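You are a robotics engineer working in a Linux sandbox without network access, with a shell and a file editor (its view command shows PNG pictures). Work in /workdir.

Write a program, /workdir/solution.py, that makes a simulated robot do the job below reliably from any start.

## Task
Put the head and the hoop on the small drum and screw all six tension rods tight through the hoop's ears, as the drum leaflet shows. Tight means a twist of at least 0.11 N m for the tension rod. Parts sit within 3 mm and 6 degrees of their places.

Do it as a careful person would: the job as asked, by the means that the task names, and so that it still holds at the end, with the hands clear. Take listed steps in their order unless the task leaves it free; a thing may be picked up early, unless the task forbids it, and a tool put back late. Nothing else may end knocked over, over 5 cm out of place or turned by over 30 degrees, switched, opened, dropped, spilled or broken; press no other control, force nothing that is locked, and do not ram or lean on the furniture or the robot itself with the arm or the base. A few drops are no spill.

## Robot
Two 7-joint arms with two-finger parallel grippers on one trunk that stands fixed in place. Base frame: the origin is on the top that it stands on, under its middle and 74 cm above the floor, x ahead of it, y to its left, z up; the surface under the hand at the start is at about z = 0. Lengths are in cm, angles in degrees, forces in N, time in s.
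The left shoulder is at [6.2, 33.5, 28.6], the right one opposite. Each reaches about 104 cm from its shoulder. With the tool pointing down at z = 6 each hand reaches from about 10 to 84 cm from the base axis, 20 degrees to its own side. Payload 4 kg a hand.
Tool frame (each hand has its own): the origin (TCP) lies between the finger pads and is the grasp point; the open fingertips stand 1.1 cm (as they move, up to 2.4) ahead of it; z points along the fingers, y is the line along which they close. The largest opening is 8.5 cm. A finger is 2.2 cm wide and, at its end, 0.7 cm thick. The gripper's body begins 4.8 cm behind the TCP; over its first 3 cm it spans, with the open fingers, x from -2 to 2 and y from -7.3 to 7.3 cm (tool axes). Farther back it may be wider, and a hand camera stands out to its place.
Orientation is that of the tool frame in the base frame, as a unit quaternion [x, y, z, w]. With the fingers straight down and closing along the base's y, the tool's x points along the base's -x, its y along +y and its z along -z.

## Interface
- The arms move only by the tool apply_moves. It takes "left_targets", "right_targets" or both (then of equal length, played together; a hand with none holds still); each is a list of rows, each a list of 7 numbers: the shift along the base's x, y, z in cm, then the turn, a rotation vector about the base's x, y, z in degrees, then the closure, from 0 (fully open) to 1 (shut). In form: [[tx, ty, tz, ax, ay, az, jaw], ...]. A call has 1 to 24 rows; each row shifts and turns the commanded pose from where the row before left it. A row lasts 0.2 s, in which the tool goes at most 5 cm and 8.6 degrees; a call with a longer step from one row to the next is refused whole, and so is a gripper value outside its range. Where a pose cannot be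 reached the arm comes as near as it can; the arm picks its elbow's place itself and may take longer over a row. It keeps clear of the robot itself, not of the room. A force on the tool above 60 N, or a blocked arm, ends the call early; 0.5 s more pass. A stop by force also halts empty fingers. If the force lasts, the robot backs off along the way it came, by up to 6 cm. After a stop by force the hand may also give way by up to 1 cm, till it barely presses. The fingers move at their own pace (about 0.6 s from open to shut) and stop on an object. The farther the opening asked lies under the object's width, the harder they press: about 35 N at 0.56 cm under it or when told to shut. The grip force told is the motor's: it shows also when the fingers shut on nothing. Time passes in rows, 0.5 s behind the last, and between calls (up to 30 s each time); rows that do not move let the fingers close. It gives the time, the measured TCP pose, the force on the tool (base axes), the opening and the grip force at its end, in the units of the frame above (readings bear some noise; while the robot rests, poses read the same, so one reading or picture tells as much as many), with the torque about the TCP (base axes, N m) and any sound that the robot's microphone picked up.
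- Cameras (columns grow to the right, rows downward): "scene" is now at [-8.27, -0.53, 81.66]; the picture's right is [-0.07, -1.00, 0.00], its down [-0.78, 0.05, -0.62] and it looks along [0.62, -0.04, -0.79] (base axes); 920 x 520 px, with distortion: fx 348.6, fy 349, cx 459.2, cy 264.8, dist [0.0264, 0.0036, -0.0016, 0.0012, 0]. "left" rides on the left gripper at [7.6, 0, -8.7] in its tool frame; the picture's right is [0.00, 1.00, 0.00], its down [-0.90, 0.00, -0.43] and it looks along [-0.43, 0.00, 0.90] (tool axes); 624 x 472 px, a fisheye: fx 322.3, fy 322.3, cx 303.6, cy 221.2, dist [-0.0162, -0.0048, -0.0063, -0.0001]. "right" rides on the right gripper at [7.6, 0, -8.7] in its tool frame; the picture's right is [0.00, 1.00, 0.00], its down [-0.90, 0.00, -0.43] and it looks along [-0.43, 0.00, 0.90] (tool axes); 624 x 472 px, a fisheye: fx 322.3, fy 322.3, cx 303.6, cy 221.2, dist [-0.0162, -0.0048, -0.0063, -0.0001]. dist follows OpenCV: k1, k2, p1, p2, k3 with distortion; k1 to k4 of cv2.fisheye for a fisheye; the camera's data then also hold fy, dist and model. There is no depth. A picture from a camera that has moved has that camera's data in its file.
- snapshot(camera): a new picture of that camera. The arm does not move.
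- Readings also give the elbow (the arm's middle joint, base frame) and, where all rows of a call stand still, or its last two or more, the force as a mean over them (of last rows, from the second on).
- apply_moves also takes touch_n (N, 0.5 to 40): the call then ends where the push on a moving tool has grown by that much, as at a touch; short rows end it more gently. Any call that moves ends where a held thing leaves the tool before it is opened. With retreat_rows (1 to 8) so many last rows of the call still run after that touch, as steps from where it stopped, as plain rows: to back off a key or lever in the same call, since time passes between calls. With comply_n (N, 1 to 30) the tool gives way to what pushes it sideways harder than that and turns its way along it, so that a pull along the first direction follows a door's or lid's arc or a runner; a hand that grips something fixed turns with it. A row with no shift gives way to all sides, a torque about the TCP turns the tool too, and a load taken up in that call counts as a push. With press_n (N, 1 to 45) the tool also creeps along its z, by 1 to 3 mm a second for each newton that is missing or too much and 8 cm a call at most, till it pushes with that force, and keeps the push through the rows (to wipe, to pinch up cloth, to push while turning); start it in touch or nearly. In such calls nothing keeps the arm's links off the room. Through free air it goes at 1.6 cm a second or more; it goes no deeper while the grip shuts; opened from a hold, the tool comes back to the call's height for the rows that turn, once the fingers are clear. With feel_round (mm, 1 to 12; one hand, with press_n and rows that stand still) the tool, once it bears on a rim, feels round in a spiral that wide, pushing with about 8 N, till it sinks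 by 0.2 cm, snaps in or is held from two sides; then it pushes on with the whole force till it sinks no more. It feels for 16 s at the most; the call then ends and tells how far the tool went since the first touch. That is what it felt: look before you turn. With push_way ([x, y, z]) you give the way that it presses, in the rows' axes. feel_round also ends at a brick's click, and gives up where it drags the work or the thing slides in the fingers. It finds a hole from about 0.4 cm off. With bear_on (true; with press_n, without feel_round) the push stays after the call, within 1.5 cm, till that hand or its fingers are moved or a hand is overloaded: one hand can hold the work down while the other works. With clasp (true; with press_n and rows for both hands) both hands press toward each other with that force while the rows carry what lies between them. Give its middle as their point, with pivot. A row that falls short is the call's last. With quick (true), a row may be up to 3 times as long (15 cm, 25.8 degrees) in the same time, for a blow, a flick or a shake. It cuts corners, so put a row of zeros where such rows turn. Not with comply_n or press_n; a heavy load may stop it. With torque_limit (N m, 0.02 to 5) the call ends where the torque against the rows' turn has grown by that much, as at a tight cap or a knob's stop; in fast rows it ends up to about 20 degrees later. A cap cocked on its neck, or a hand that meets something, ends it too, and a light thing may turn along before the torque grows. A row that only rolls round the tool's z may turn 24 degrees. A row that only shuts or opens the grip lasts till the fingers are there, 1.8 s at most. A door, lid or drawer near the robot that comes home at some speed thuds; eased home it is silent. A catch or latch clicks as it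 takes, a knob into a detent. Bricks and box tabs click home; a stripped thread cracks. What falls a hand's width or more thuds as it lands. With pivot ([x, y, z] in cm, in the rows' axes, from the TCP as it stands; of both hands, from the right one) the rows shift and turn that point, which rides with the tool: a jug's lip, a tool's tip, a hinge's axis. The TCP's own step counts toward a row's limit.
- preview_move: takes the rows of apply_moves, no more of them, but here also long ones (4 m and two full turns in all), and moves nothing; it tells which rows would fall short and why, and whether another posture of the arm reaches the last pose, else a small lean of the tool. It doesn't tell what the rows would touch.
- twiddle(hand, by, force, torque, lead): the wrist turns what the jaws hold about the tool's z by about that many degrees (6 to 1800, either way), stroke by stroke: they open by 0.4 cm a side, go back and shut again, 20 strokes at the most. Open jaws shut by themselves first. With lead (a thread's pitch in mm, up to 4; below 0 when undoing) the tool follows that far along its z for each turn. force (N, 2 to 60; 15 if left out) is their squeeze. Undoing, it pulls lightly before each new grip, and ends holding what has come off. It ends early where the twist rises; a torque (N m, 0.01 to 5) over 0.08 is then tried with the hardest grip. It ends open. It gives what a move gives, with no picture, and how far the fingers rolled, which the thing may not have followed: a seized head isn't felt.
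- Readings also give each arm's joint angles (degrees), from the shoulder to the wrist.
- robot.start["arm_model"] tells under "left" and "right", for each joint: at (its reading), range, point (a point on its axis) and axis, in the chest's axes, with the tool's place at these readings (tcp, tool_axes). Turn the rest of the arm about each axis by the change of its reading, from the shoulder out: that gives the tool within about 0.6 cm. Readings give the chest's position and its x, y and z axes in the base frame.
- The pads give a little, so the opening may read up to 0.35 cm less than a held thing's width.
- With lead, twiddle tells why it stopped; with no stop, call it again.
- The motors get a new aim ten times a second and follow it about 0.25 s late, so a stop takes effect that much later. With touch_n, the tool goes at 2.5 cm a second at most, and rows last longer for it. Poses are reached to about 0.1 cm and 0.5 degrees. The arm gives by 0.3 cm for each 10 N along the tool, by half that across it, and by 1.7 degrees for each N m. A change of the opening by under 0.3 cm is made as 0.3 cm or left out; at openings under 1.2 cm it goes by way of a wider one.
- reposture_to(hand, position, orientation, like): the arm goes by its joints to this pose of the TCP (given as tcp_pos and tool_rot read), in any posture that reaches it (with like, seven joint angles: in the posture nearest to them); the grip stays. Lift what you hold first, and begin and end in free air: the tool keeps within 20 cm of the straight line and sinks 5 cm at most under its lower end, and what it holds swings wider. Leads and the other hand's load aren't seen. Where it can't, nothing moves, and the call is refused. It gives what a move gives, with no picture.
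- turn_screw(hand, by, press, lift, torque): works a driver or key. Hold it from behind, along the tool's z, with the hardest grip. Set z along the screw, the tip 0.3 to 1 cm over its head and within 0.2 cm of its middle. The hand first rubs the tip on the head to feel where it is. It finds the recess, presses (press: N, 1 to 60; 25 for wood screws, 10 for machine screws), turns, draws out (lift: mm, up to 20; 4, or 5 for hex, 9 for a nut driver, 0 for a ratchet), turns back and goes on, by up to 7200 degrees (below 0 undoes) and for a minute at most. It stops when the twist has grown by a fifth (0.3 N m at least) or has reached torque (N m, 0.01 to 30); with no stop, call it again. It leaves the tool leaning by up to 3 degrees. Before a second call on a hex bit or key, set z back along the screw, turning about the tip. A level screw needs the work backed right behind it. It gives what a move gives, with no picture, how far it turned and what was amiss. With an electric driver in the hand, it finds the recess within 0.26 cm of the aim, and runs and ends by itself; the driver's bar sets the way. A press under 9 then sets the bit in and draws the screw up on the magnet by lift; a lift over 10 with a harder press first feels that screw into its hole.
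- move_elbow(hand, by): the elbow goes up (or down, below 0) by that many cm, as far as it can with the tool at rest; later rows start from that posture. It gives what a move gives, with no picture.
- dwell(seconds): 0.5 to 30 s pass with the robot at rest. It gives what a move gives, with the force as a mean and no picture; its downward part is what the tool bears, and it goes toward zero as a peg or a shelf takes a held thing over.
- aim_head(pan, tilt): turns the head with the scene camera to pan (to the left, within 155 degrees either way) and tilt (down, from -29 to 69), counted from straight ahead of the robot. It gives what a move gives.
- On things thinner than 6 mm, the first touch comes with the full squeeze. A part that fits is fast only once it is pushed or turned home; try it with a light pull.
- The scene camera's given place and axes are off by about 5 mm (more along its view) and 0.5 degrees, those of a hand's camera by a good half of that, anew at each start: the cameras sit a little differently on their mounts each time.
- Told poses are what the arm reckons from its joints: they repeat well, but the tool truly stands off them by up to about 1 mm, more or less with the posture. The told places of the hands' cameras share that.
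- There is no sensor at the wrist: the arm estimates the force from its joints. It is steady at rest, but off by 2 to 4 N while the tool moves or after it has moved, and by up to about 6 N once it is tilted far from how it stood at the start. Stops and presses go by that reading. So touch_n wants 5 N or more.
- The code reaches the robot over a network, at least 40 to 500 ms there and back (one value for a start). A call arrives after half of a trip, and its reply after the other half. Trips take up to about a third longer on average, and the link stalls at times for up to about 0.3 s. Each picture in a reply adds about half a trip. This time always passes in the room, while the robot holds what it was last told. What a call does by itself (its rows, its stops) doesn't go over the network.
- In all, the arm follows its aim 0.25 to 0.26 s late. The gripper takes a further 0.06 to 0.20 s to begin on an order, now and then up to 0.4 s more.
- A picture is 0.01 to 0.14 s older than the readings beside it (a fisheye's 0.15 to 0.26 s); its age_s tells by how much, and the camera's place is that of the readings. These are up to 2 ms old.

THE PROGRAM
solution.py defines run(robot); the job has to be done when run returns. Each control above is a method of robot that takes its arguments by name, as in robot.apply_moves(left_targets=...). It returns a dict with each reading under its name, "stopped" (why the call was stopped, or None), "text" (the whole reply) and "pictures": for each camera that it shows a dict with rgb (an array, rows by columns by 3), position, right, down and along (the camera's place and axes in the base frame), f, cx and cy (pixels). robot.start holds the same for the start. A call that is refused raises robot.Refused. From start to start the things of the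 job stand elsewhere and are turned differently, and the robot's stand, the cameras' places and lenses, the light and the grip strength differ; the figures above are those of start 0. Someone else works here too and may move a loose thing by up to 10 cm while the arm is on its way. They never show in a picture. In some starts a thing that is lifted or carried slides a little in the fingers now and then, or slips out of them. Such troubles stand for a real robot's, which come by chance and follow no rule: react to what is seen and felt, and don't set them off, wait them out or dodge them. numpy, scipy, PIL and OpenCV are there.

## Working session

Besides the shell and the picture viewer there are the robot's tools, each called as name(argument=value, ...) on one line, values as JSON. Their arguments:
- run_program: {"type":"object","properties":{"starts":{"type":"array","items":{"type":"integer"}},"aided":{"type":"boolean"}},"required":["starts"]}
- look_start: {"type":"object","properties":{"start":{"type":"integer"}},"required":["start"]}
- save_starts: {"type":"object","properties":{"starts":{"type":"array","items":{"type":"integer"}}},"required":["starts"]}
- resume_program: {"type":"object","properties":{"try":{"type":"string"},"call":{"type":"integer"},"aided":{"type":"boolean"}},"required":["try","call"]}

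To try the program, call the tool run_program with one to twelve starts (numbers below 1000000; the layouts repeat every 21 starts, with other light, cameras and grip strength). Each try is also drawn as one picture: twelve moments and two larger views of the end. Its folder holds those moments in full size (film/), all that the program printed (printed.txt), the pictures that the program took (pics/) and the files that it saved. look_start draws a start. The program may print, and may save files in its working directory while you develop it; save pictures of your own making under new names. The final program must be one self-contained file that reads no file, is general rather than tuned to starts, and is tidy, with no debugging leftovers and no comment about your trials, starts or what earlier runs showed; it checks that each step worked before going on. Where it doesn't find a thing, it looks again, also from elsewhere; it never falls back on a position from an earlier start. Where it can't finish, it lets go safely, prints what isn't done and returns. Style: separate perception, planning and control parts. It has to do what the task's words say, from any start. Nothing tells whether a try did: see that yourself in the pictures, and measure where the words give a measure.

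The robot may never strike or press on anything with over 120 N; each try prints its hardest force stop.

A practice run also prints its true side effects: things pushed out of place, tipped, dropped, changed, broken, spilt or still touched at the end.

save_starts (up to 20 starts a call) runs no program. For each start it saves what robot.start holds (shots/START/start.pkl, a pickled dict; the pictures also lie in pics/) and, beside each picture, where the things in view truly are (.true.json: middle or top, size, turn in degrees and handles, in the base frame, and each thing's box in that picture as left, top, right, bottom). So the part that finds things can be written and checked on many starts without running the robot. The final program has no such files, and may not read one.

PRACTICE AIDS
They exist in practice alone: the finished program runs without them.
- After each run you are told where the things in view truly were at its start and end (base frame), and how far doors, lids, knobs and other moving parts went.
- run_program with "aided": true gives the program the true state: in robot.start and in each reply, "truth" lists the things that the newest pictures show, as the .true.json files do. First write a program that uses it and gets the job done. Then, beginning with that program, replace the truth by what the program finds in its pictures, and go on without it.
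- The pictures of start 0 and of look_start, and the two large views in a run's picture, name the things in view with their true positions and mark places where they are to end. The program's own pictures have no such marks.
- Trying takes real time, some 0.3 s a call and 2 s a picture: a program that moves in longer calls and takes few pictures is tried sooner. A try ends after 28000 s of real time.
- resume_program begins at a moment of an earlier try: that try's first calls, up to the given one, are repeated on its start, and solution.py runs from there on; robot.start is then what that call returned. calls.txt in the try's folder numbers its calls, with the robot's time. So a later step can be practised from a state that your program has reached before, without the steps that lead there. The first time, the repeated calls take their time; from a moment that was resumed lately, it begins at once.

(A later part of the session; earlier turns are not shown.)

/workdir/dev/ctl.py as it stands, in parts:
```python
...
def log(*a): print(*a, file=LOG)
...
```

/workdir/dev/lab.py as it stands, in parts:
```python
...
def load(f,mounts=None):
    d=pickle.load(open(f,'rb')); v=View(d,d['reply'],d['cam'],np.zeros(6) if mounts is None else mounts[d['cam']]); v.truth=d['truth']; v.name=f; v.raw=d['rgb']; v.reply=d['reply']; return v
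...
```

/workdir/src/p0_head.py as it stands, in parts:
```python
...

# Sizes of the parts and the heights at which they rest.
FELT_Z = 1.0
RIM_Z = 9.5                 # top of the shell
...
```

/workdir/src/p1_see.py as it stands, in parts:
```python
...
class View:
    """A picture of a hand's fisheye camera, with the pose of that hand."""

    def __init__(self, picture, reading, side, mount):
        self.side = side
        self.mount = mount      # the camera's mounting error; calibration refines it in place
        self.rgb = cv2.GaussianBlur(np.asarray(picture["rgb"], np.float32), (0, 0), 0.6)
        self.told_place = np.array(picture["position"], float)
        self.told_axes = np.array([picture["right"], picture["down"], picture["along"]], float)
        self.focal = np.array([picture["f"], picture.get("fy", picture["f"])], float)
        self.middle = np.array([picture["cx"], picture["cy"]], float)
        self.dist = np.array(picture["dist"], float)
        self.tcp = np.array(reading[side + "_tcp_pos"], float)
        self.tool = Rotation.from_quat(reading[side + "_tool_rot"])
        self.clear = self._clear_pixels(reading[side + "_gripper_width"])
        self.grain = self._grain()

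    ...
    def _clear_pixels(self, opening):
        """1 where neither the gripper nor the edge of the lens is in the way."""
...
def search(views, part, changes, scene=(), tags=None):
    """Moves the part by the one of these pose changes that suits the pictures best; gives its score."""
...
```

```bash
cd /workdir; cat dev/ctl.py; cat dev/aided1.py; cat dev/lab.py; cat dev/t1.py; cat dev/dims.py
```

```text
import numpy as np, pickle, cv2, time
from scipy.spatial.transform import Rotation
SIDES = ('left', 'right')
SIGN = {'left': 1.0, 'right': -1.0}
DOWN = Rotation.from_quat([0, 1, 0, 0])
CAMERA_IN_TOOL = np.array([7.6, 0.0, -8.7])
def unit(a): return np.array([np.cos(np.radians(a)), np.sin(np.radians(a)), 0.0])
def wrap(a, period=360.0): return (a + period / 2) % period - period / 2
LOG = open('log.txt', 'a', buffering=1)
def log(*a): print(*a, file=LOG)
def say(*a): print(*a); log(*a)
class Pose:
    def __init__(s, pos, yaw, lean=0.0, opening=8.5):
        s.pos, s.yaw, s.lean, s.opening = np.array(pos, float), float(yaw), float(lean), float(opening)
    @property
    def rot(s): return Rotation.from_euler('ZY', [s.yaw, s.lean], degrees=True) * DOWN
    def but(s, shift=(0, 0, 0), z=None, **k):
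        d = dict(pos=s.pos, yaw=s.yaw, lean=s.lean, opening=s.opening); d.update(k)
        p = Pose(**d); p.pos += shift
        if z is not None: p.pos[2] = z
        return p
    def toward(s, o, t):
        return Pose(s.pos + t * (o.pos - s.pos), s.yaw + t * (o.yaw - s.yaw), s.lean + t * (o.lean - s.lean), o.opening)
class Hands:
    def __init__(s, robot, yaws=None):
        s.robot = robot; s.reading = robot.start; s.aim = {}; s.rot = {}; s.pos = {}; s.count = 0; s.truth = []
        for h in SIDES:
            s.aim[h] = Pose([0, 0, 0], (yaws or {}).get(h, 0), 0, min(8.5, robot.start[h + '_gripper_width'])); s.sync(h)
    def sync(s, h):
        r = Rotation.from_quat(s.reading[h + '_tool_rot']); y, l, _ = (r * DOWN.inv()).as_euler('ZYX', degrees=True)
        a = s.aim[h]; s.aim[h] = Pose(s.reading[h + '_tcp_pos'], a.yaw + wrap(y - a.yaw), l, a.opening); s.rot[h] = r; s.pos[h] = s.aim[h].pos
    def move(s, *legs, step=4.0, turn=8.0, **opt):
        rows = {h: [] for leg in legs for h in leg}
        for leg in legs:
            n = 1
            for h, p in leg.items():
                a = s.aim[h]; n = max(n, np.linalg.norm(p.pos - a.pos) / step, np.hypot(p.yaw - a.yaw, p.lean - a.lean) / turn)
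            n = int(np.ceil(n - 1e-6))
            for h in rows:
                a = s.aim[h]; p = leg.get(h, a)
                for i in range(1, n + 1):
                    q = a.toward(p, i / n)
                    d = np.round(q.pos - s.pos[h], 2); w = np.round((q.rot * s.rot[h].inv()).as_rotvec(degrees=True), 2)
                    if q.lean == a.lean and turn > 8.5: d[:] = 0; w[:2] = 0
                    rows[h].append([*d.tolist(), *w.tolist(), 1 - p.opening / 8.5]); s.rot[h] = Rotation.from_rotvec(w, degrees=True) * s.rot[h]; s.pos[h] = s.pos[h] + d
                s.aim[h] = p
        total = len(next(iter(rows.values())))
        for i in range(0, total, 24):
            s.reading = s.robot.apply_moves(**{h + '_targets': r[i:i + 24] for h, r in rows.items()}, **opt)
            if s.reading['stopped']:
                log('STOP', s.reading['stopped'])
                for h in rows: s.sync(h)
                break
        for h in rows:
            e = np.linalg.norm(s.aim[h].pos - s.reading[h + '_tcp_pos'])
            if e > 0.3: log('SHORT', h, s.aim[h].pos.round(2), s.reading[h + '_tcp_pos'])
        return s.reading['stopped']
    def show(s, h, tag=''):
        l = s.reading
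        log('t', l['time_s'], tag, h, 'aim', s.aim[h].pos.round(2), round(s.aim[h].yaw, 1), 'pos', l[h + '_tcp_pos'], 'F', l[h + '_force'], 'T', l[h + '_ft_torque'], 'w', l[h + '_gripper_width'], 'J', l[h + '_joint angles'], 'E', l[h + '_elbow'])
    def posture(s, h, p):
        az = -SIGN[h] * np.degrees(np.arctan2(p.pos[1] - SIGN[h] * 33.5, p.pos[0] - 6.2))
        s.reading = s.robot.reposture_to(hand=h, position=p.pos.tolist(), orientation=p.rot.as_quat().tolist(), like=[az, 28, 0, 78, 0, 75, 180 - az - SIGN[h] * p.yaw])
        s.aim[h] = p.but(opening=s.aim[h].opening); s.sync(h)
    def elbow(s, h, by=25):
        try: s.reading = s.robot.move_elbow(hand=h, by=by)
        except s.robot.Refused as e: print('refused', e)
    def snap(s, c, name):
        r = s.robot.snapshot(camera=c)
        d = dict(r['pictures'][c]); d['truth'] = r.get('truth'); d['reply'] = {k: v for k, v in r.items() if k not in ('pictures', 'truth')}; d['cam'] = c
        s.count += 1
        pickle.dump(d, open('%03d_%s_%s.pkl' % (s.count, name, c), 'wb'))
        s.note(d['truth'], name)
        return d
    def note(s, tr, name=''):
        for t in tr or []:
            old = [o for o in s.truth if o['name'] == t['name']]
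            if 'rod' in t['name']:
                old = [o for o in old if np.linalg.norm(np.subtract(o['centre'], t['centre'])) < 2]
                if not old and name: log('   NEWROD', name, t['centre'], t.get('yaw'), t.get('tilt'))
            if old:
                if np.linalg.norm(np.subtract(old[0]['centre'], t['centre'])) > 0.25 or abs(wrap(old[0].get('yaw', 0) - t.get('yaw', 0))) > 1.5:
                    log('   MOVED', name, t['name'], old[0]['centre'], '->', t['centre'], t.get('yaw'), t.get('tilt'))
                s.truth.remove(old[0])
            s.truth.append(t)
    def true(s, name):
        t = [t for t in s.truth if name in t['name']]
        return t if name == 'rod' else t[0]
def look_pose(target, yaw, height, ahead=8.0, lean=0.0, opening=8.5):
    p = Pose([0, 0, 0], yaw, lean, opening)
    cam = np.array(target, float) + [0, 0, height] - unit(yaw) * height * np.tan(np.radians(ahead - lean))
    return p.but(pos=cam - p.rot.apply(CAMERA_IN_TOOL))

def cradle(c, bottom, gap, lean=20.0, opening=5.0, depth=1.2):
    out = {}
    for h in SIDES:
        p = Pose([0, 0, 0], SIGN[h] * 90, lean, opening)
        touch = np.array([c[0], c[1] + SIGN[h] * (np.sqrt(8.25 ** 2 - (opening / 2) ** 2) + gap), bottom])
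        out[h] = p.but(pos=touch - p.rot.apply([1.1, 0, 2.05 - depth]))
    return out
def run(robot):
    H = Hands(robot); H.note(robot.start['truth'])
    def ctr(n): return np.array(H.true(n)['centre'], float)
    def rep(tag, n):
        t = H.true(n); (log if tag=='placed' else say)(tag, n, t['centre'], t.get('yaw'), t.get('tilt'))
    c = ctr('shell'); c[2] = 9.5
    park = {h: Pose([c[0] + 3, c[1] + SIGN[h] * 24, 29], SIGN[h] * 180) for h in SIDES}
    for h in SIDES: H.posture(h, park[h]); H.show(h, 'park')
    for h in SIDES: H.snap(h, 'park')
    for h in ('left', 'right'):
        for yaw, ht in ((270, 20), (170, 28), (70, 22)):
            c = ctr('shell'); c[2] = 9.5
            H.move({h: look_pose(c, SIGN[h] * yaw, ht, ahead=11)}); H.show(h, 'cal'); H.snap(h, 'cal')
        if h == 'left': H.move({h: park[h].but(yaw=90)})
    # head
    for k in range(3):
        hd = ctr('head'); up = cradle(hd, hd[2] - 0.7 + 7, 1.5)
        H.move({h: p.but(z=max(p.pos[2], 19)) for h, p in up.items()}, up)
        for h in SIDES: H.snap(h, 'headup'); H.show(h, 'headup')
        if np.linalg.norm(ctr('head') - hd) < 0.3: break
        rep('DISTURBED', 'head')
    zb = hd[2] - 0.7
    H.move(cradle(hd, zb, 1.5), step=2.5)
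    for h in SIDES: H.snap(h, 'headat')
    H.move(cradle(hd, zb, 0.3), step=0.6); H.move(cradle(hd, zb, -0.3), step=0.15)
    for h in SIDES: H.show(h, 'squeeze')
    H.move(cradle(hd, zb + 1, -0.3), step=0.3); H.move(cradle(hd, 13, -0.3), step=1.0)
    for h in SIDES: H.snap(h, 'headlift'); H.show(h, 'lift')
    H.snap('scene', 'headlift')
    off = ctr('head') - [hd[0], hd[1], 13.7]; (say if np.linalg.norm(off)>0.3 else log)('head in hand', off.round(2), H.true('head').get('tilt'))
    c = ctr('shell')
    H.move(cradle(c - off, 13, -0.3), step=1.2)
    for h in SIDES: H.snap(h, 'headover'); H.show(h, 'over')
    H.snap('scene', 'headover')
    off = ctr('head') - [c[0] - off[0], c[1] - off[1], 13.7]; (say if np.linalg.norm(off)>0.3 else log)('head in hand', off.round(2), H.true('head').get('tilt'))
    if np.linalg.norm(off) > 3: return
    c = ctr('shell') - off
    H.move(cradle(c, 10.2 - off[2], -0.3), step=0.8); H.move(cradle(c, 8.3 - off[2], -0.3), step=0.2)
    for h in SIDES: H.snap(h, 'headon'); H.show(h, 'on')
    H.move(cradle(c, 8.3 - off[2], 1.5), step=0.4); H.move(cradle(c, 15, 1.5), step=2)
    for h in SIDES: H.snap(h, 'headoff')
    c = ctr('shell'); c[2] = 9.5
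    H.move({'right': park['right'], 'left': H.aim['left'].but(z=22)}); H.move({'left': look_pose(c, 90, 22, ahead=11)}); H.snap('left', 'headcheck')
    rep('placed', 'head'); rep('placed', 'shell')
    # hoop
    h = 'left'
    for k in range(3):
        hp = ctr('hoop')
        H.move({h: look_pose(hp + [0, 0, 1], 90, 23, ahead=11)}); H.snap(h, 'hooplook')
        hp = ctr('hoop'); ph = wrap(H.true('hoop')['yaw'] - 90, 60)
        grip = Pose(hp + 8.0 * unit(180 + ph), 90 + ph, 0, 3).but(z=4.4)
        H.move({h: grip.but(z=8)}); H.snap(h, 'hoopup')
        if np.linalg.norm(ctr('hoop') - hp) < 0.3: break
        rep('DISTURBED', 'hoop')
    H.move({h: grip}, step=1.5); grip = grip.but(opening=0); H.move({h: grip}); H.show(h, 'pinch')
    st = H.move({h: grip.but(z=16.5)}, step=1.5); H.snap(h, 'hooplift'); H.show(h, 'lift')
    def inhand(): return (H.aim[h].rot.inv().apply(ctr('hoop') - H.reading[h + '_tcp_pos'])).round(2), H.true('hoop')['yaw'] - H.aim[h].yaw, H.true('hoop').get('tilt')
    (say if st or abs(inhand()[0][2]-2.55)>0.3 else log)('hoop in hand', st, *inhand())
    c = ctr('shell'); ph = wrap(H.true('shell')['yaw'] - 90, 60)
    over = Pose(c + 8.0 * unit(180 + ph), 90 + ph, 0, 0).but(z=16.5)
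    st = H.move({h: over}, step=2); H.snap(h, 'hoopover'); (say if st or abs(inhand()[0][2]-2.55)>0.3 else log)('hoop in hand', st, *inhand())
    d = ctr('head') - ctr('hoop'); d[2] = 0
    if np.linalg.norm(d) > 3 or ctr('hoop')[2] < 12: return
    st = H.move({h: over.but(shift=d, z=13.7)}, step=1); H.snap(h, 'hoopnear'); (say if st or abs(inhand()[0][2]-2.55)>0.3 else log)('hoop in hand', st, *inhand())
    H.move({h: H.aim[h].but(z=12.4)}, step=0.25); H.show(h, 'hoopon'); H.snap(h, 'hoopon')
    H.move({h: H.aim[h].but(opening=3)}); H.move({h: H.aim[h].but(z=20)}, step=2)
    c[2] = 9.5; H.move({h: look_pose(c, 120, 22, ahead=11)}); H.snap(h, 'hoopcheck')
    for n in ('hoop', 'head', 'shell'): rep('placed', n)
    H.move({h: park[h]})
    # rods
    for h, phi in (('left', 90), ('right', -90), ('left', 30), ('right', -150), ('left', 150), ('right', -30)):
        sg = SIGN[h]
        H.snap(h, 'rack')
        def racked(): return sorted([t for t in H.true('rod') if t['centre'][2] < 6 and sg * (t['centre'][1] - c[1]) > 10 and t in seen], key=lambda t: sg * t['centre'][1])
        seen = H.truth[-len(pickle.load(open('%03d_rack_%s.pkl' % (H.count, h), 'rb'))['truth']):]
        if not racked(): say('no rod'); continue
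        r = np.array(racked()[0]['centre'], float)
        H.move({h: look_pose([r[0], r[1], 7.9], sg * 180, 14, ahead=15, opening=3)}); tr = H.snap(h, 'rodlook')['truth']
        def near(tr, p): return min([t for t in tr if 'rod' in t['name']], key=lambda t: np.linalg.norm(np.array(t['centre']) - p))
        t = near(tr, r)
        if np.linalg.norm(np.array(t['centre']) - r) > 0.3: say('DISTURBED rod', r, t['centre'], t.get('tilt'))
        r = np.array(t['centre'], float)
        g = Pose([r[0], r[1], 8.5], sg * 180, 0, 3)
        H.move({h: g.but(z=11.5)}, step=2); t = near(H.snap(h, 'rodup')['truth'], r)
        if np.linalg.norm(np.array(t['centre']) - r) > 0.3: say('DISTURBED rod', r, t['centre'], t.get('tilt'))
        H.move({h: g}, step=1.5); g = g.but(opening=0); H.move({h: g}); H.show(h, 'rodgrip'); H.snap(h, 'rodgrip')
        st = H.move({h: g.but(z=12.5)}, step=1.0); st = st or H.move({h: g.but(z=20)}, step=3)
        first = []
        def rodin(tag, st):
            tr = H.snap(h, tag)['truth']; p = np.array(H.reading[h + '_tcp_pos'])
            t = near(tr, p - [0, 0, 3.8]); o = H.aim[h].rot.inv().apply(np.array(t['centre']) - p)
            odd = st or np.linalg.norm(o - (first[-1] if first else [0, 0, 3.9])) > 0.3 or t.get('tilt', 0) > 1; first.append(o)
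            (say if odd else log)('rod in hand', tag, h, phi, st, o.round(2), t.get('tilt'), t['centre'], H.reading[h + '_gripper_width']); return o
        if np.linalg.norm(rodin('rodlift', st)) > 6: H.move({h: park[h].but(opening=0)}); H.snap(h, 'lost'); H.move({h: park[h]}); continue
        c = ctr('shell'); ph = phi + wrap(H.true('shell')['yaw'] - 90, 60)
        lug = c + 9.3 * unit(ph); yaw = sg * np.clip(180 + sg * ph, 210, 240)
        at = Pose(lug, yaw, 0, 0); side = 1 if np.dot(unit(yaw + 90), unit(ph + sg)) > 0 else -1
        st = H.move({h: at.but(shift=-4 * unit(yaw) + 6 * side * unit(yaw + 90), z=20)}); o = rodin('drumlook', st)
        if np.linalg.norm(o) > 6: H.move({h: park[h].but(opening=0)}); H.snap(h, 'lost'); H.move({h: park[h]}); continue
        c = ctr('shell'); lug = c + 9.3 * unit(ph); ear = ctr('hoop') + 9.3 * unit(phi + wrap(H.true('hoop')['yaw'] - 90, 60))
        z0 = 3.25 + o[2]
        st = H.move({h: at.but(pos=ear, z=19)}, {h: at.but(pos=ear, z=10.0 + z0)}, step=2); o = rodin('earlook', st)
        if np.linalg.norm(o) > 6: H.move({h: at.but(z=25)}); H.snap(h, 'lost'); H.move({h: park[h]}); continue
        st = H.move({h: at.but(pos=ear, z=8.7 + z0)}, {h: at.but(pos=lug, z=7.8 + z0)}, {h: at.but(pos=lug, z=6.4 + z0)}, step=0.3, touch_n=6); H.show(h, 'in'); z = H.reading[h + '_tcp_pos'][2]
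        t = near(H.snap(h, 'rodin')['truth'], lug + [0, 0, 5])
        if t['foot_top_z'][0] > 7.05: say('insert failed', h, phi, z, t['centre'], lug.round(2), ear.round(2)); H.move({h: H.aim[h].but(z=20)}); return
        p = at.but(pos=lug, z=z); end = max(yaw - 180, 50 if h == 'left' else -280)
        H.move({h: p})
        for k in range(2):
            H.move({h: p}, {h: p.but(yaw=end)}, turn=12, torque_limit=0.35); H.show(h, 'stroke')
            H.move({h: H.aim[h].but(opening=3.8)}); p = p.but(yaw=end + 180)
            if k == 0: H.move({h: p.but(opening=3.8)}, turn=12); H.snap(h, 'stroke')
        H.move({h: H.aim[h].but(z=21)}); t = near(H.snap(h, 'rodout')['truth'], lug + [0, 0, 5])
        (say if t['foot_top_z'][0] > 6.85 else log)('rod', h, phi, 'z', z, t['centre'], t.get('foot_top_z'), t.get('tilt'), 'shell', H.true('shell')['centre'], H.true('shell')['yaw'], 'E', np.round(H.reading[h + '_elbow']))
        H.move({h: park[h]})
    c[2] = 9.5; H.move({'left': look_pose(c, 180, 24, ahead=11)}); H.snap('left', 'final'); H.move({'left': park['left']})
import pickle,glob,os,sys,json,time
exec(open('/workdir/src/p0_head.py').read()); exec(open('/workdir/dev/dims.py').read()); exec(open('/workdir/src/p1_see.py').read())
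if os.path.exists('/workdir/src/p2_find.py'): exec(open('/workdir/src/p2_find.py').read())
def rebuild():
    global SHELL,HEAD,HOOP,ROD
    SHELL,HEAD,HOOP,ROD=shell_shape(),head_shape(),hoop_shape(),rod_shape()
rebuild()
np.set_printoptions(precision=2,suppress=True,linewidth=200)
def load(f,mounts=None):
    d=pickle.load(open(f,'rb')); v=View(d,d['reply'],d['cam'],np.zeros(6) if mounts is None else mounts[d['cam']]); v.truth=d['truth']; v.name=f; v.raw=d['rgb']; v.reply=d['reply']; return v
def files(run,pat): return sorted(glob.glob(f'{run}/*_{pat}.pkl'))
def tparts(v):
    out={'rods':[]}
    for t in v.truth:
        c=np.array(t['centre'],float); n=t['name']
        if 'shell' in n: out['shell']=Part(SHELL,[c[0],c[1],9.5],wrap(t['yaw'],60))
        elif 'head' in n: out['head']=Part(HEAD,c+[0,0,0.7])
        elif 'hoop' in n: out['hoop']=Part(HOOP,c+[0,0,1.0],wrap(t['yaw'],60))
        elif 'rod' in n: out['rods'].append(Part(ROD,c-[0,0,3.3],t['yaw']))
    return out
def draw(v,parts,box=None,sc=3,scene=None):
    x0,y0,x1,y1=box or (0,0,624,472)
    im=cv2.resize(v.raw[y0:y1,x0:x1,::-1],None,fx=sc,fy=sc,interpolation=cv2.INTER_CUBIC)
    cl=cv2.resize(v.clear[y0:y1,x0:x1],None,fx=sc,fy=sc); im[(cl>0.3)&(cl<0.7)]=(255,255,0)
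    for p in parts:
        P,T,tags=p.edges(v,scene or parts)
        if not len(P): continue
        px,n=trace(v,p.to_base(P),T@p.axes().T); off,c=v.edge_offsets(px,n,1.0)
        for u,o,k in zip(px,off,c):
            q=((u-[x0,y0]+0.5)*sc-0.5); cv2.circle(im,(int(round(q[0]*4)),int(round(q[1]*4))),4,(0,200,0) if abs(o)<0.9 and k>8 else (0,0,255),-1,cv2.LINE_AA,2)
    cv2.putText(im,v.name.split('start')[-1][:-4],(3,12),0,0.45,(0,255,255),1)
    return im
def sheet(ims,cols,f='/workdir/dev/v.png'):
    ims=list(ims)
    while len(ims)%cols: ims.append(np.zeros_like(ims[0]))
    cv2.imwrite(f,np.vstack([np.hstack(ims[i:i+cols]) for i in range(0,len(ims),cols)]))
RUNS=sorted(glob.glob('/workdir/runs/014_*'))
MF=[0.2,0.2,0.25,0.3,0.3,0.3]
def calib(run):
    m={h:np.zeros(6) for h in SIDES}; vs=[load(f,m) for f in files(run,'cal_*')]; sh=tparts(vs[0])['shell']
    for h in SIDES:
        for v in vs:
            pass
    refine(vs,{sh:[.5,.5,0,2,0,0]},mount_freedom=MF); refine(vs,{sh:[.5,.5,0,2,0,0]},mount_freedom=MF); refine(vs,{sh:[.5,.5,0,2,0,0]},mount_freedom=MF)
    return m,vs,sh
exec(open('/workdir/dev/lab.py').read())
t=time.time()
m,vs,sh=calib(RUNS[0]); print(time.time()-t,m,sh.pose,sh.match)
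sheet([draw(v,[sh],(150,0,470,280),2) for v in vs],3)
D=dict(s_ro=7.5,s_zo=0,s_ri=6.9,s_zi=0,s_rf=6.9,s_zf=-8.5,s_rb=7.7,s_zb=-8.5,l_R=9.3,l_ro=0.68,l_z=-2.3,l_ri=0.27,l_zi=-2.3,l_rt=0.7,l_zb=-5.5,
 h_rs=2.3,h_rr=8.25,h_zr=-0.8,
 o_ro=8.35,o_zo=0,o_ri=7.85,o_zi=0,o_rf=8.7,o_zf=-1.4,o_rl=7.85,o_zl=-1.4,e_R=9.3,e_ro=0.9,e_z=-1.7,e_ri=0.35,e_zi=-1.7,
 r_rd=0.25,r_wx=1.4,r_wy=0.4,r_w0=5.1,r_w1=6.5,r_rc=0.6,r_c0=3.0,r_c1=3.2,r_rs=0.25,r_s0=0.0)
```

```bash
cd /workdir; python3 - <<'E'
import pickle,glob,numpy as np
from scipy.spatial.transform import Rotation
np.set_printoptions(precision=4,suppress=True,linewidth=200)
for s in (0,1,2,3,5,7):
    st=pickle.load(open(f'shots/{s}/start.pkl','rb'))
    for h in ('left','right'):
        p=st['pictures'][h]; R=Rotation.from_quat(st[h+'_tool_rot'])
        print(s,h,R.inv().apply(np.array(p['position'])-st[h+'_tcp_pos']),R.inv().apply(p['right']),R.inv().apply(p['along']),p['f'],p['cx'],p['cy'],p['dist'],p['rgb'].shape)
d=pickle.load(open(sorted(glob.glob('runs/014_start3/*cal*.pkl'))[0],'rb'))
print({k:v for k,v in d.items() if k not in('rgb',)})
E
```

```text
0 left [ 7.6   0.01 -8.68] [ 0.0009  1.     -0.0016] [-0.4304  0.0018  0.9027] 322.3 303.6 221.2 [-0.0162 -0.0048 -0.0063 -0.0001] (472, 624, 3)
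0 right [ 7.7026 -0.11   -8.7254] [ 0.0007  1.     -0.0013] [-0.4289  0.0014  0.9034] 322.3 303.6 221.2 [-0.0162 -0.0048 -0.0063 -0.0001] (472, 624, 3)
1 left [ 7.5526 -0.0726 -8.6953] [ 0.0003  1.     -0.    ] [-0.4298  0.0001  0.903 ] 322.3 303.6 221.2 [-0.0162 -0.0048 -0.0063 -0.0001] (472, 624, 3)
1 right [ 7.7401 -0.0016 -8.7001] [-0.0005  1.      0.0011] [-0.4312 -0.0011  0.9023] 322.3 303.6 221.2 [-0.0162 -0.0048 -0.0063 -0.0001] (472, 624, 3)
2 left [ 7.5373  0.0451 -8.6949] [-0.0016  1.     -0.0004] [-0.4317 -0.0004  0.9019] 322.3 303.6 221.2 [-0.0162 -0.0048 -0.0063 -0.0001] (472, 624, 3)
2 right [ 7.74 -0.05 -8.74] [-0.0006  1.     -0.0005] [-0.4303  0.0002  0.9027] 322.3 303.6 221.2 [-0.0162 -0.0048 -0.0063 -0.0001] (472, 624, 3)
3 left [ 7.57 -0.05 -8.73] [-0.0005  1.     -0.001 ] [-0.4298  0.0006  0.903 ] 322.3 303.6 221.2 [-0.0162 -0.0048 -0.0063 -0.0001] (472, 624, 3)
3 right [ 7.7126  0.0474 -8.7154] [ 0.0007  1.     -0.0007] [-0.4292  0.0009  0.9033] 322.3 303.6 221.2 [-0.0162 -0.0048 -0.0063 -0.0001] (472, 624, 3)
5 left [ 7.66  0.1  -8.67] [-0.0005  1.     -0.0004] [-0.4317  0.0001  0.902 ] 322.3 303.6 221.2 [-0.0162 -0.0048 -0.0063 -0.0001] (472, 624, 3)
5 right [ 7.5751 -0.13   -8.7404] [-0.0014  1.     -0.0006] [-0.4303  0.      0.9027] 322.3 303.6 221.2 [-0.0162 -0.0048 -0.0063 -0.0001] (472, 624, 3)
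7 left [ 7.66 -0.09 -8.69] [ 0.0005  1.     -0.0012] [-0.4309  0.0012  0.9024] 322.3 303.6 221.2 [-0.0162 -0.0048 -0.0063 -0.0001] (472, 624, 3)
7 right [ 7.6302  0.0973 -8.7002] [ 0.0005  1.     -0.0016] [-0.4311  0.0017  0.9023] 322.3 303.6 221.2 [-0.0162 -0.0048 -0.0063 -0.0001] (472, 624, 3)
{'position': array([50.02, 12.25, 29.56]), 'right': array([ 1.    , -0.0048, -0.001 ]), 'down': array([-0.004 , -0.9055,  0.4244]), 'along': array([-0.003 , -0.4244, -0.9055]), 'f': 322.3, 'cx': 303.6, 'cy': 221.2, 'fy': 322.3, 'dist': array([-0.0162, -0.0048, -0.0063, -0.0001]), 'model': 'fisheye', 'age_s': 0.235, 'truth': [{'name': 'drum head', 'centre': [47.0, -17.0, 4.5], 'size': [16.5, 16.5, 1.4], 'yaw': 90.0, 'tilt': 0, 'foot_top_z': [3.8, 5.2]}, {'name': 'drum hoop', 'centre': [47.0, 34.0, 2.1], 'size': [20.4, 17.7, 2.1], 'yaw': 90.0, 'tilt': 0, 'foot_top_z': [1.0, 3.1]}, {'name': 'tension rod', 'centre': [63.8, -6.5, 4.7], 'size': [2.8, 1.2, 6.5], 'yaw': -180.0, 'tilt': 0, 'foot_top_z': [1.4, 7.9]}, {'name': 'tension rod', 'centre': [63.8, -13.0, 4.7], 'size': [2.8, 1.2, 6.5], 'yaw': -180.0, 'tilt': 0, 'foot_top_z': [1.4, 7.9]}, {'name': 'tension rod', 'centre': [63.8, -19.5, 4.7], 'size': [2.8, 1.2, 6.5], 'yaw': -180.0, 'tilt': 0, 'foot_top_z': [1.4, 7.9]}, {'name': 'tension rod', 'centre': [63.8, 23.5, 4.7], 'size': [2.8, 1.2, 6.5], 'yaw': -180.0, 'tilt': 0, 'foot_top_z': [1.4, 7.9]}, {'name': 'tension rod', 'centre': [63.8, 30.0, 4.7], 'size': [2.8, 1.2, 6.5], 'yaw': -180.0, 'tilt': 0, 'foot_top_z': [1.4, 7.9]}, {'name': 'tension rod', 'centre': [63.8, 36.5, 4.7], 'size': [2.8, 1.2, 6.5], 'yaw': -180.0, 'tilt': 0, 'foot_top_z': [1.4, 7.9]}, {'name': 'small drum shell', 'centre': [50.0, 8.5, 5.3], 'size': [20.1, 17.4, 8.5], 'yaw': 90.0, 'tilt': 0, 'foot_top_z': [1.0, 9.5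]}, {'name': 'small drum tray', 'centre': [52.0, 8.5, 2.5], 'size': [78.0, 33.0, 5.0], 'yaw': 90.0, 'tilt': 0, 'foot_top_z': [0.0, 5.0]}, {'name': 'drum leaflet', 'centre': [19.3, -0.2, 13.3], 'size': [42.0, 19.3, 26.5], 'yaw': 82.0, 'tilt': 0, 'foot_top_z': [0.0, 26.5]}, {'name': 'reel deck zero button', 'centre': [59.2, -57.5, 15.4], 'handles': [[59.2, -57.5, 15.6]], 'moves': 'slides', 'axis': [0.0, 0.0, -1.0], 'now': -0.0, 'shut_open': [0.0, 0.2]}], 'reply': {'stopped': None, 'text': 'taken', 'taken': ''}, 'cam': 'left'}
```

```bash
cd /workdir; python3 - <<'E'
import pickle,glob,numpy as np,re
from scipy.spatial.transform import Rotation
np.set_printoptions(precision=3,suppress=True,linewidth=200)
a=np.radians(25.5)
M=np.array([[0,1,0],[-np.cos(a),0,-np.sin(a)],[-np.sin(a),0,np.cos(a)]])
for s in (3,5,7):
    run=f'runs/014_start{s}'
    L=[l for l in open(run+'/log.txt') if ' cal ' in l]
    for l,f in zip(L,sorted(glob.glob(run+'/*_cal_*.pkl'))):
        d=pickle.load(open(f,'rb')); pos=np.array(eval(re.search(r'pos (\[.*?\])',l).group(1)))
        R=np.array([d['right'],d['down'],d['along']]).T@M
        print(s,d['cam'],R.T@(d['position']-pos), R[:,2])
E
cat start0/pics/000_left.json; head -c 1500 runs/014_start3/log.txt
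```

```text
3 left [ 7.58   0.025 -8.699] [-0.001  0.007 -1.   ]
3 left [ 7.689  0.026 -8.685] [ 0.003 -0.001 -1.   ]
3 left [ 7.656 -0.092 -8.687] [-0.002  0.    -1.   ]
3 right [ 7.556  0.111 -8.811] [-0.002  0.003 -1.   ]
3 right [ 7.536 -0.037 -8.654] [ 0.     0.003 -1.   ]
3 right [ 7.695 -0.066 -8.72 ] [ 0.001 -0.003 -1.   ]
5 left [ 7.754 -0.053 -8.709] [-0.003  0.003 -1.   ]
5 left [ 7.584 -0.117 -8.709] [ 0.007  0.001 -1.   ]
5 left [ 7.518  0.055 -8.667] [-0.001  0.    -1.   ]
5 right [ 7.73  -0.052 -8.742] [ 0.011 -0.001 -1.   ]
5 right [ 7.675  0.079 -8.717] [ 0.005  0.005 -1.   ]
5 right [ 7.519  0.029 -8.783] [-0.005 -0.004 -1.   ]
7 left [ 7.536 -0.002 -8.663] [ 0.001 -0.    -1.   ]
7 left [ 7.644  0.114 -8.707] [ 0.002  0.003 -1.   ]
7 left [ 7.708 -0.007 -8.701] [ 0.002  0.002 -1.   ]
7 right [ 7.492 -0.    -8.698] [ 0.002 -0.    -1.   ]
7 right [ 7.654 -0.104 -8.709] [-0.001  0.004 -1.   ]
7 right [ 7.731  0.064 -8.745] [ 0.001 -0.007 -1.   ]
{"position": [28.5, 10.71, 45.57], "right": [-0.0009, 1.0, 0.0016], "down": [0.9027, 0.0002, 0.4304], "along": [0.4304, 0.0018, -0.9027], "f": 322.3, "cx": 303.6, "cy": 221.2, "fy": 322.3, "dist": [-0.0162, -0.0048, -0.0063, -0.0001], "model": "fisheye", "age_s": 0.223}t 8.0 park left aim [53.03 32.52 28.93] 180.2 pos [53.03, 32.52, 28.93] F [3.6, -2.6, 0.0] T [0.49, 0.52, 0.29] w 8.52 J [-1.5, 23.3, -2.9, 80.2, 1.2, 76.7, -1.7] E [22.61, 33.99, 67.21]
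t 17.0 park right aim [ 53.   -15.47  28.98] -180.0 pos [53.0, -15.47, 28.98] F [-1.1, 0.9, -0.9] T [0.01, -0.12, -0.27] w 8.52 J [22.4, 27.3, 3.4, 73.8, -1.6, 79.0, -19.0] E [24.09, -26.1, 66.0]
t 20.6 cal left aim [50.    4.79 20.8 ] 270.0 pos [49.95, 4.73, 20.81] F [1.7, -2.5, 0.5] T [0.31, 0.28, 0.37] w 8.52 J [40.3, 33.6, 12.7, 79.0, -7.2, 68.4, -116.7] E [24.18, 18.31, 63.51]
t 24.1 cal left aim [47.88  8.87 28.8 ] 170.0 pos [47.86, 8.85, 28.88] F [3.2, -1.5, -0.7] T [0.15, 0.58, 0.18] w 8.52 J [23.7, 25.2, -9.8, 77.9, 4.3, 77.0, -23.0] E [22.51, 26.39, 66.68]
t 27.5 cal left aim [51.14 11.62 22.8 ] 70.0 pos [51.1, 11.6, 22.85] F [2.4, -2.5, 2.0] T [0.29, 0.41, 0.2] w 8.52 J [5.7, 33.5, -33.0, 81.0, 18.5, 70.9, 69.9] E [28.89, 31.4, 63.9]
t 32.7 cal right aim [50.   12.21 20.8 ] -270.0 pos [49.97, 12.14, 20.79] F [-0.8, 0.8, 0.0] T [-0.17, -0.07, -0.08] w 8.52 J [53.3, 49.8, 20.8, 49.1, -16.0, 83.4, -127.6] E [25.68, -7.39, 55.63]
t 36.2 cal right aim [47.88  8.13 28.8 ] -170.0 pos [47.89, 8.13, 28.9] F [-0.4, 0.9, -0.5] T [0.0, 0.18, -0.16] w 8.52 J [44.4, 40.3, 0.2, 51.3, -0.1, 88.3, -34.2] E [25.8, -14.39, 60.7]
t 39.6 cal right aim [51.14  5.38 22.8 ] -70.0 pos [51.13, 5.37, 22.75] F [-0.1, 1.6, -0.5] T [-0.24, -0.03, 0.02] w 8.52 J [31.0, 44.3, -21.3, 57.8, 15.1, 80.4, 60.9] E [31.
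```

```bash
cd /workdir; python3 - <<'E'
s=open('src/p1_see.py').read()
s=s.replace('''    """A picture of a hand's fisheye camera, with the pose of that hand."""

    def __init__(self, picture, reading, side, mount):''','''    """A picture of a hand's fisheye camera, with the pose of that hand."""

    def __init__(self, picture, side, opening, mount):''')
s=s.replace('''        self.tcp = np.array(reading[side + "_tcp_pos"], float)
        self.tool = Rotation.from_quat(reading[side + "_tool_rot"])
        self.clear = self._clear_pixels(reading[side + "_gripper_width"])
''','''        self.tool = Rotation.from_matrix(self.told_axes.T @ CAMERA_AXES)
        self.tcp = self.told_place - self.tool.apply(CAMERA_PLACE)
        self.clear = self._clear_pixels(opening)
''')
open('src/p1_see.py','w').write(s)
s=open('src/p0_head.py').read()
s=s.replace('''
# Sizes of the parts''','''
# A hand's camera in its tool frame: the place, and the picture's right, down and along.
CAMERA_PLACE = np.array([7.6, 0.0, -8.7])
CAMERA_AXES = np.array([[0.0, 1.0, 0.0], [-0.9026, 0.0, -0.4305], [-0.4305, 0.0, 0.9026]])

# Sizes of the parts''')
open('src/p0_head.py','w').write(s)
s=open('dev/lab.py').read()
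s=s.replace('''def load(f,mounts=None):
    d=pickle.load(open(f,'rb')); v=View(d,d['reply'],d['cam'],np.zeros(6) if mounts is None else mounts[d['cam']])''','''OPEN=dict(headup=5,headat=5,headlift=5,headover=5,headon=5,headoff=5,hoopup=3,rodlook=3,rodup=3,hooplift=.36,hoopover=.36,hoopnear=.36,hoopon=.36,rodgrip=.8,rodlift=.8,drumlook=.8,earlook=.8,rodin=.8,stroke=3.8,rodout=3.8)
def load(f,mounts=None):
    d=pickle.load(open(f,'rb')); v=View(d,d['cam'],d.get('opening',OPEN.get(f.split('_')[-2],8.5)),np.zeros(6) if mounts is None else mounts[d['cam']])''')
open('dev/lab.py','w').write(s)
E
python3 dev/t1.py
```

```text
1.0763537883758545 {'left': array([ 0.16, -0.09, -0.07,  0.15,  0.07,  0.05]), 'right': array([ 0.01,  0.03,  0.45, -0.28, -0.15, -0.05])} [ 45.1   -6.49   9.5  -29.98   0.     0.  ] {'bore': (630, 416), 'floor': (660, 106), 'tube': (616, 235), 'rim': (720, 400), 'rim_in': (660, 381), 'lug': (616, 247)}
```

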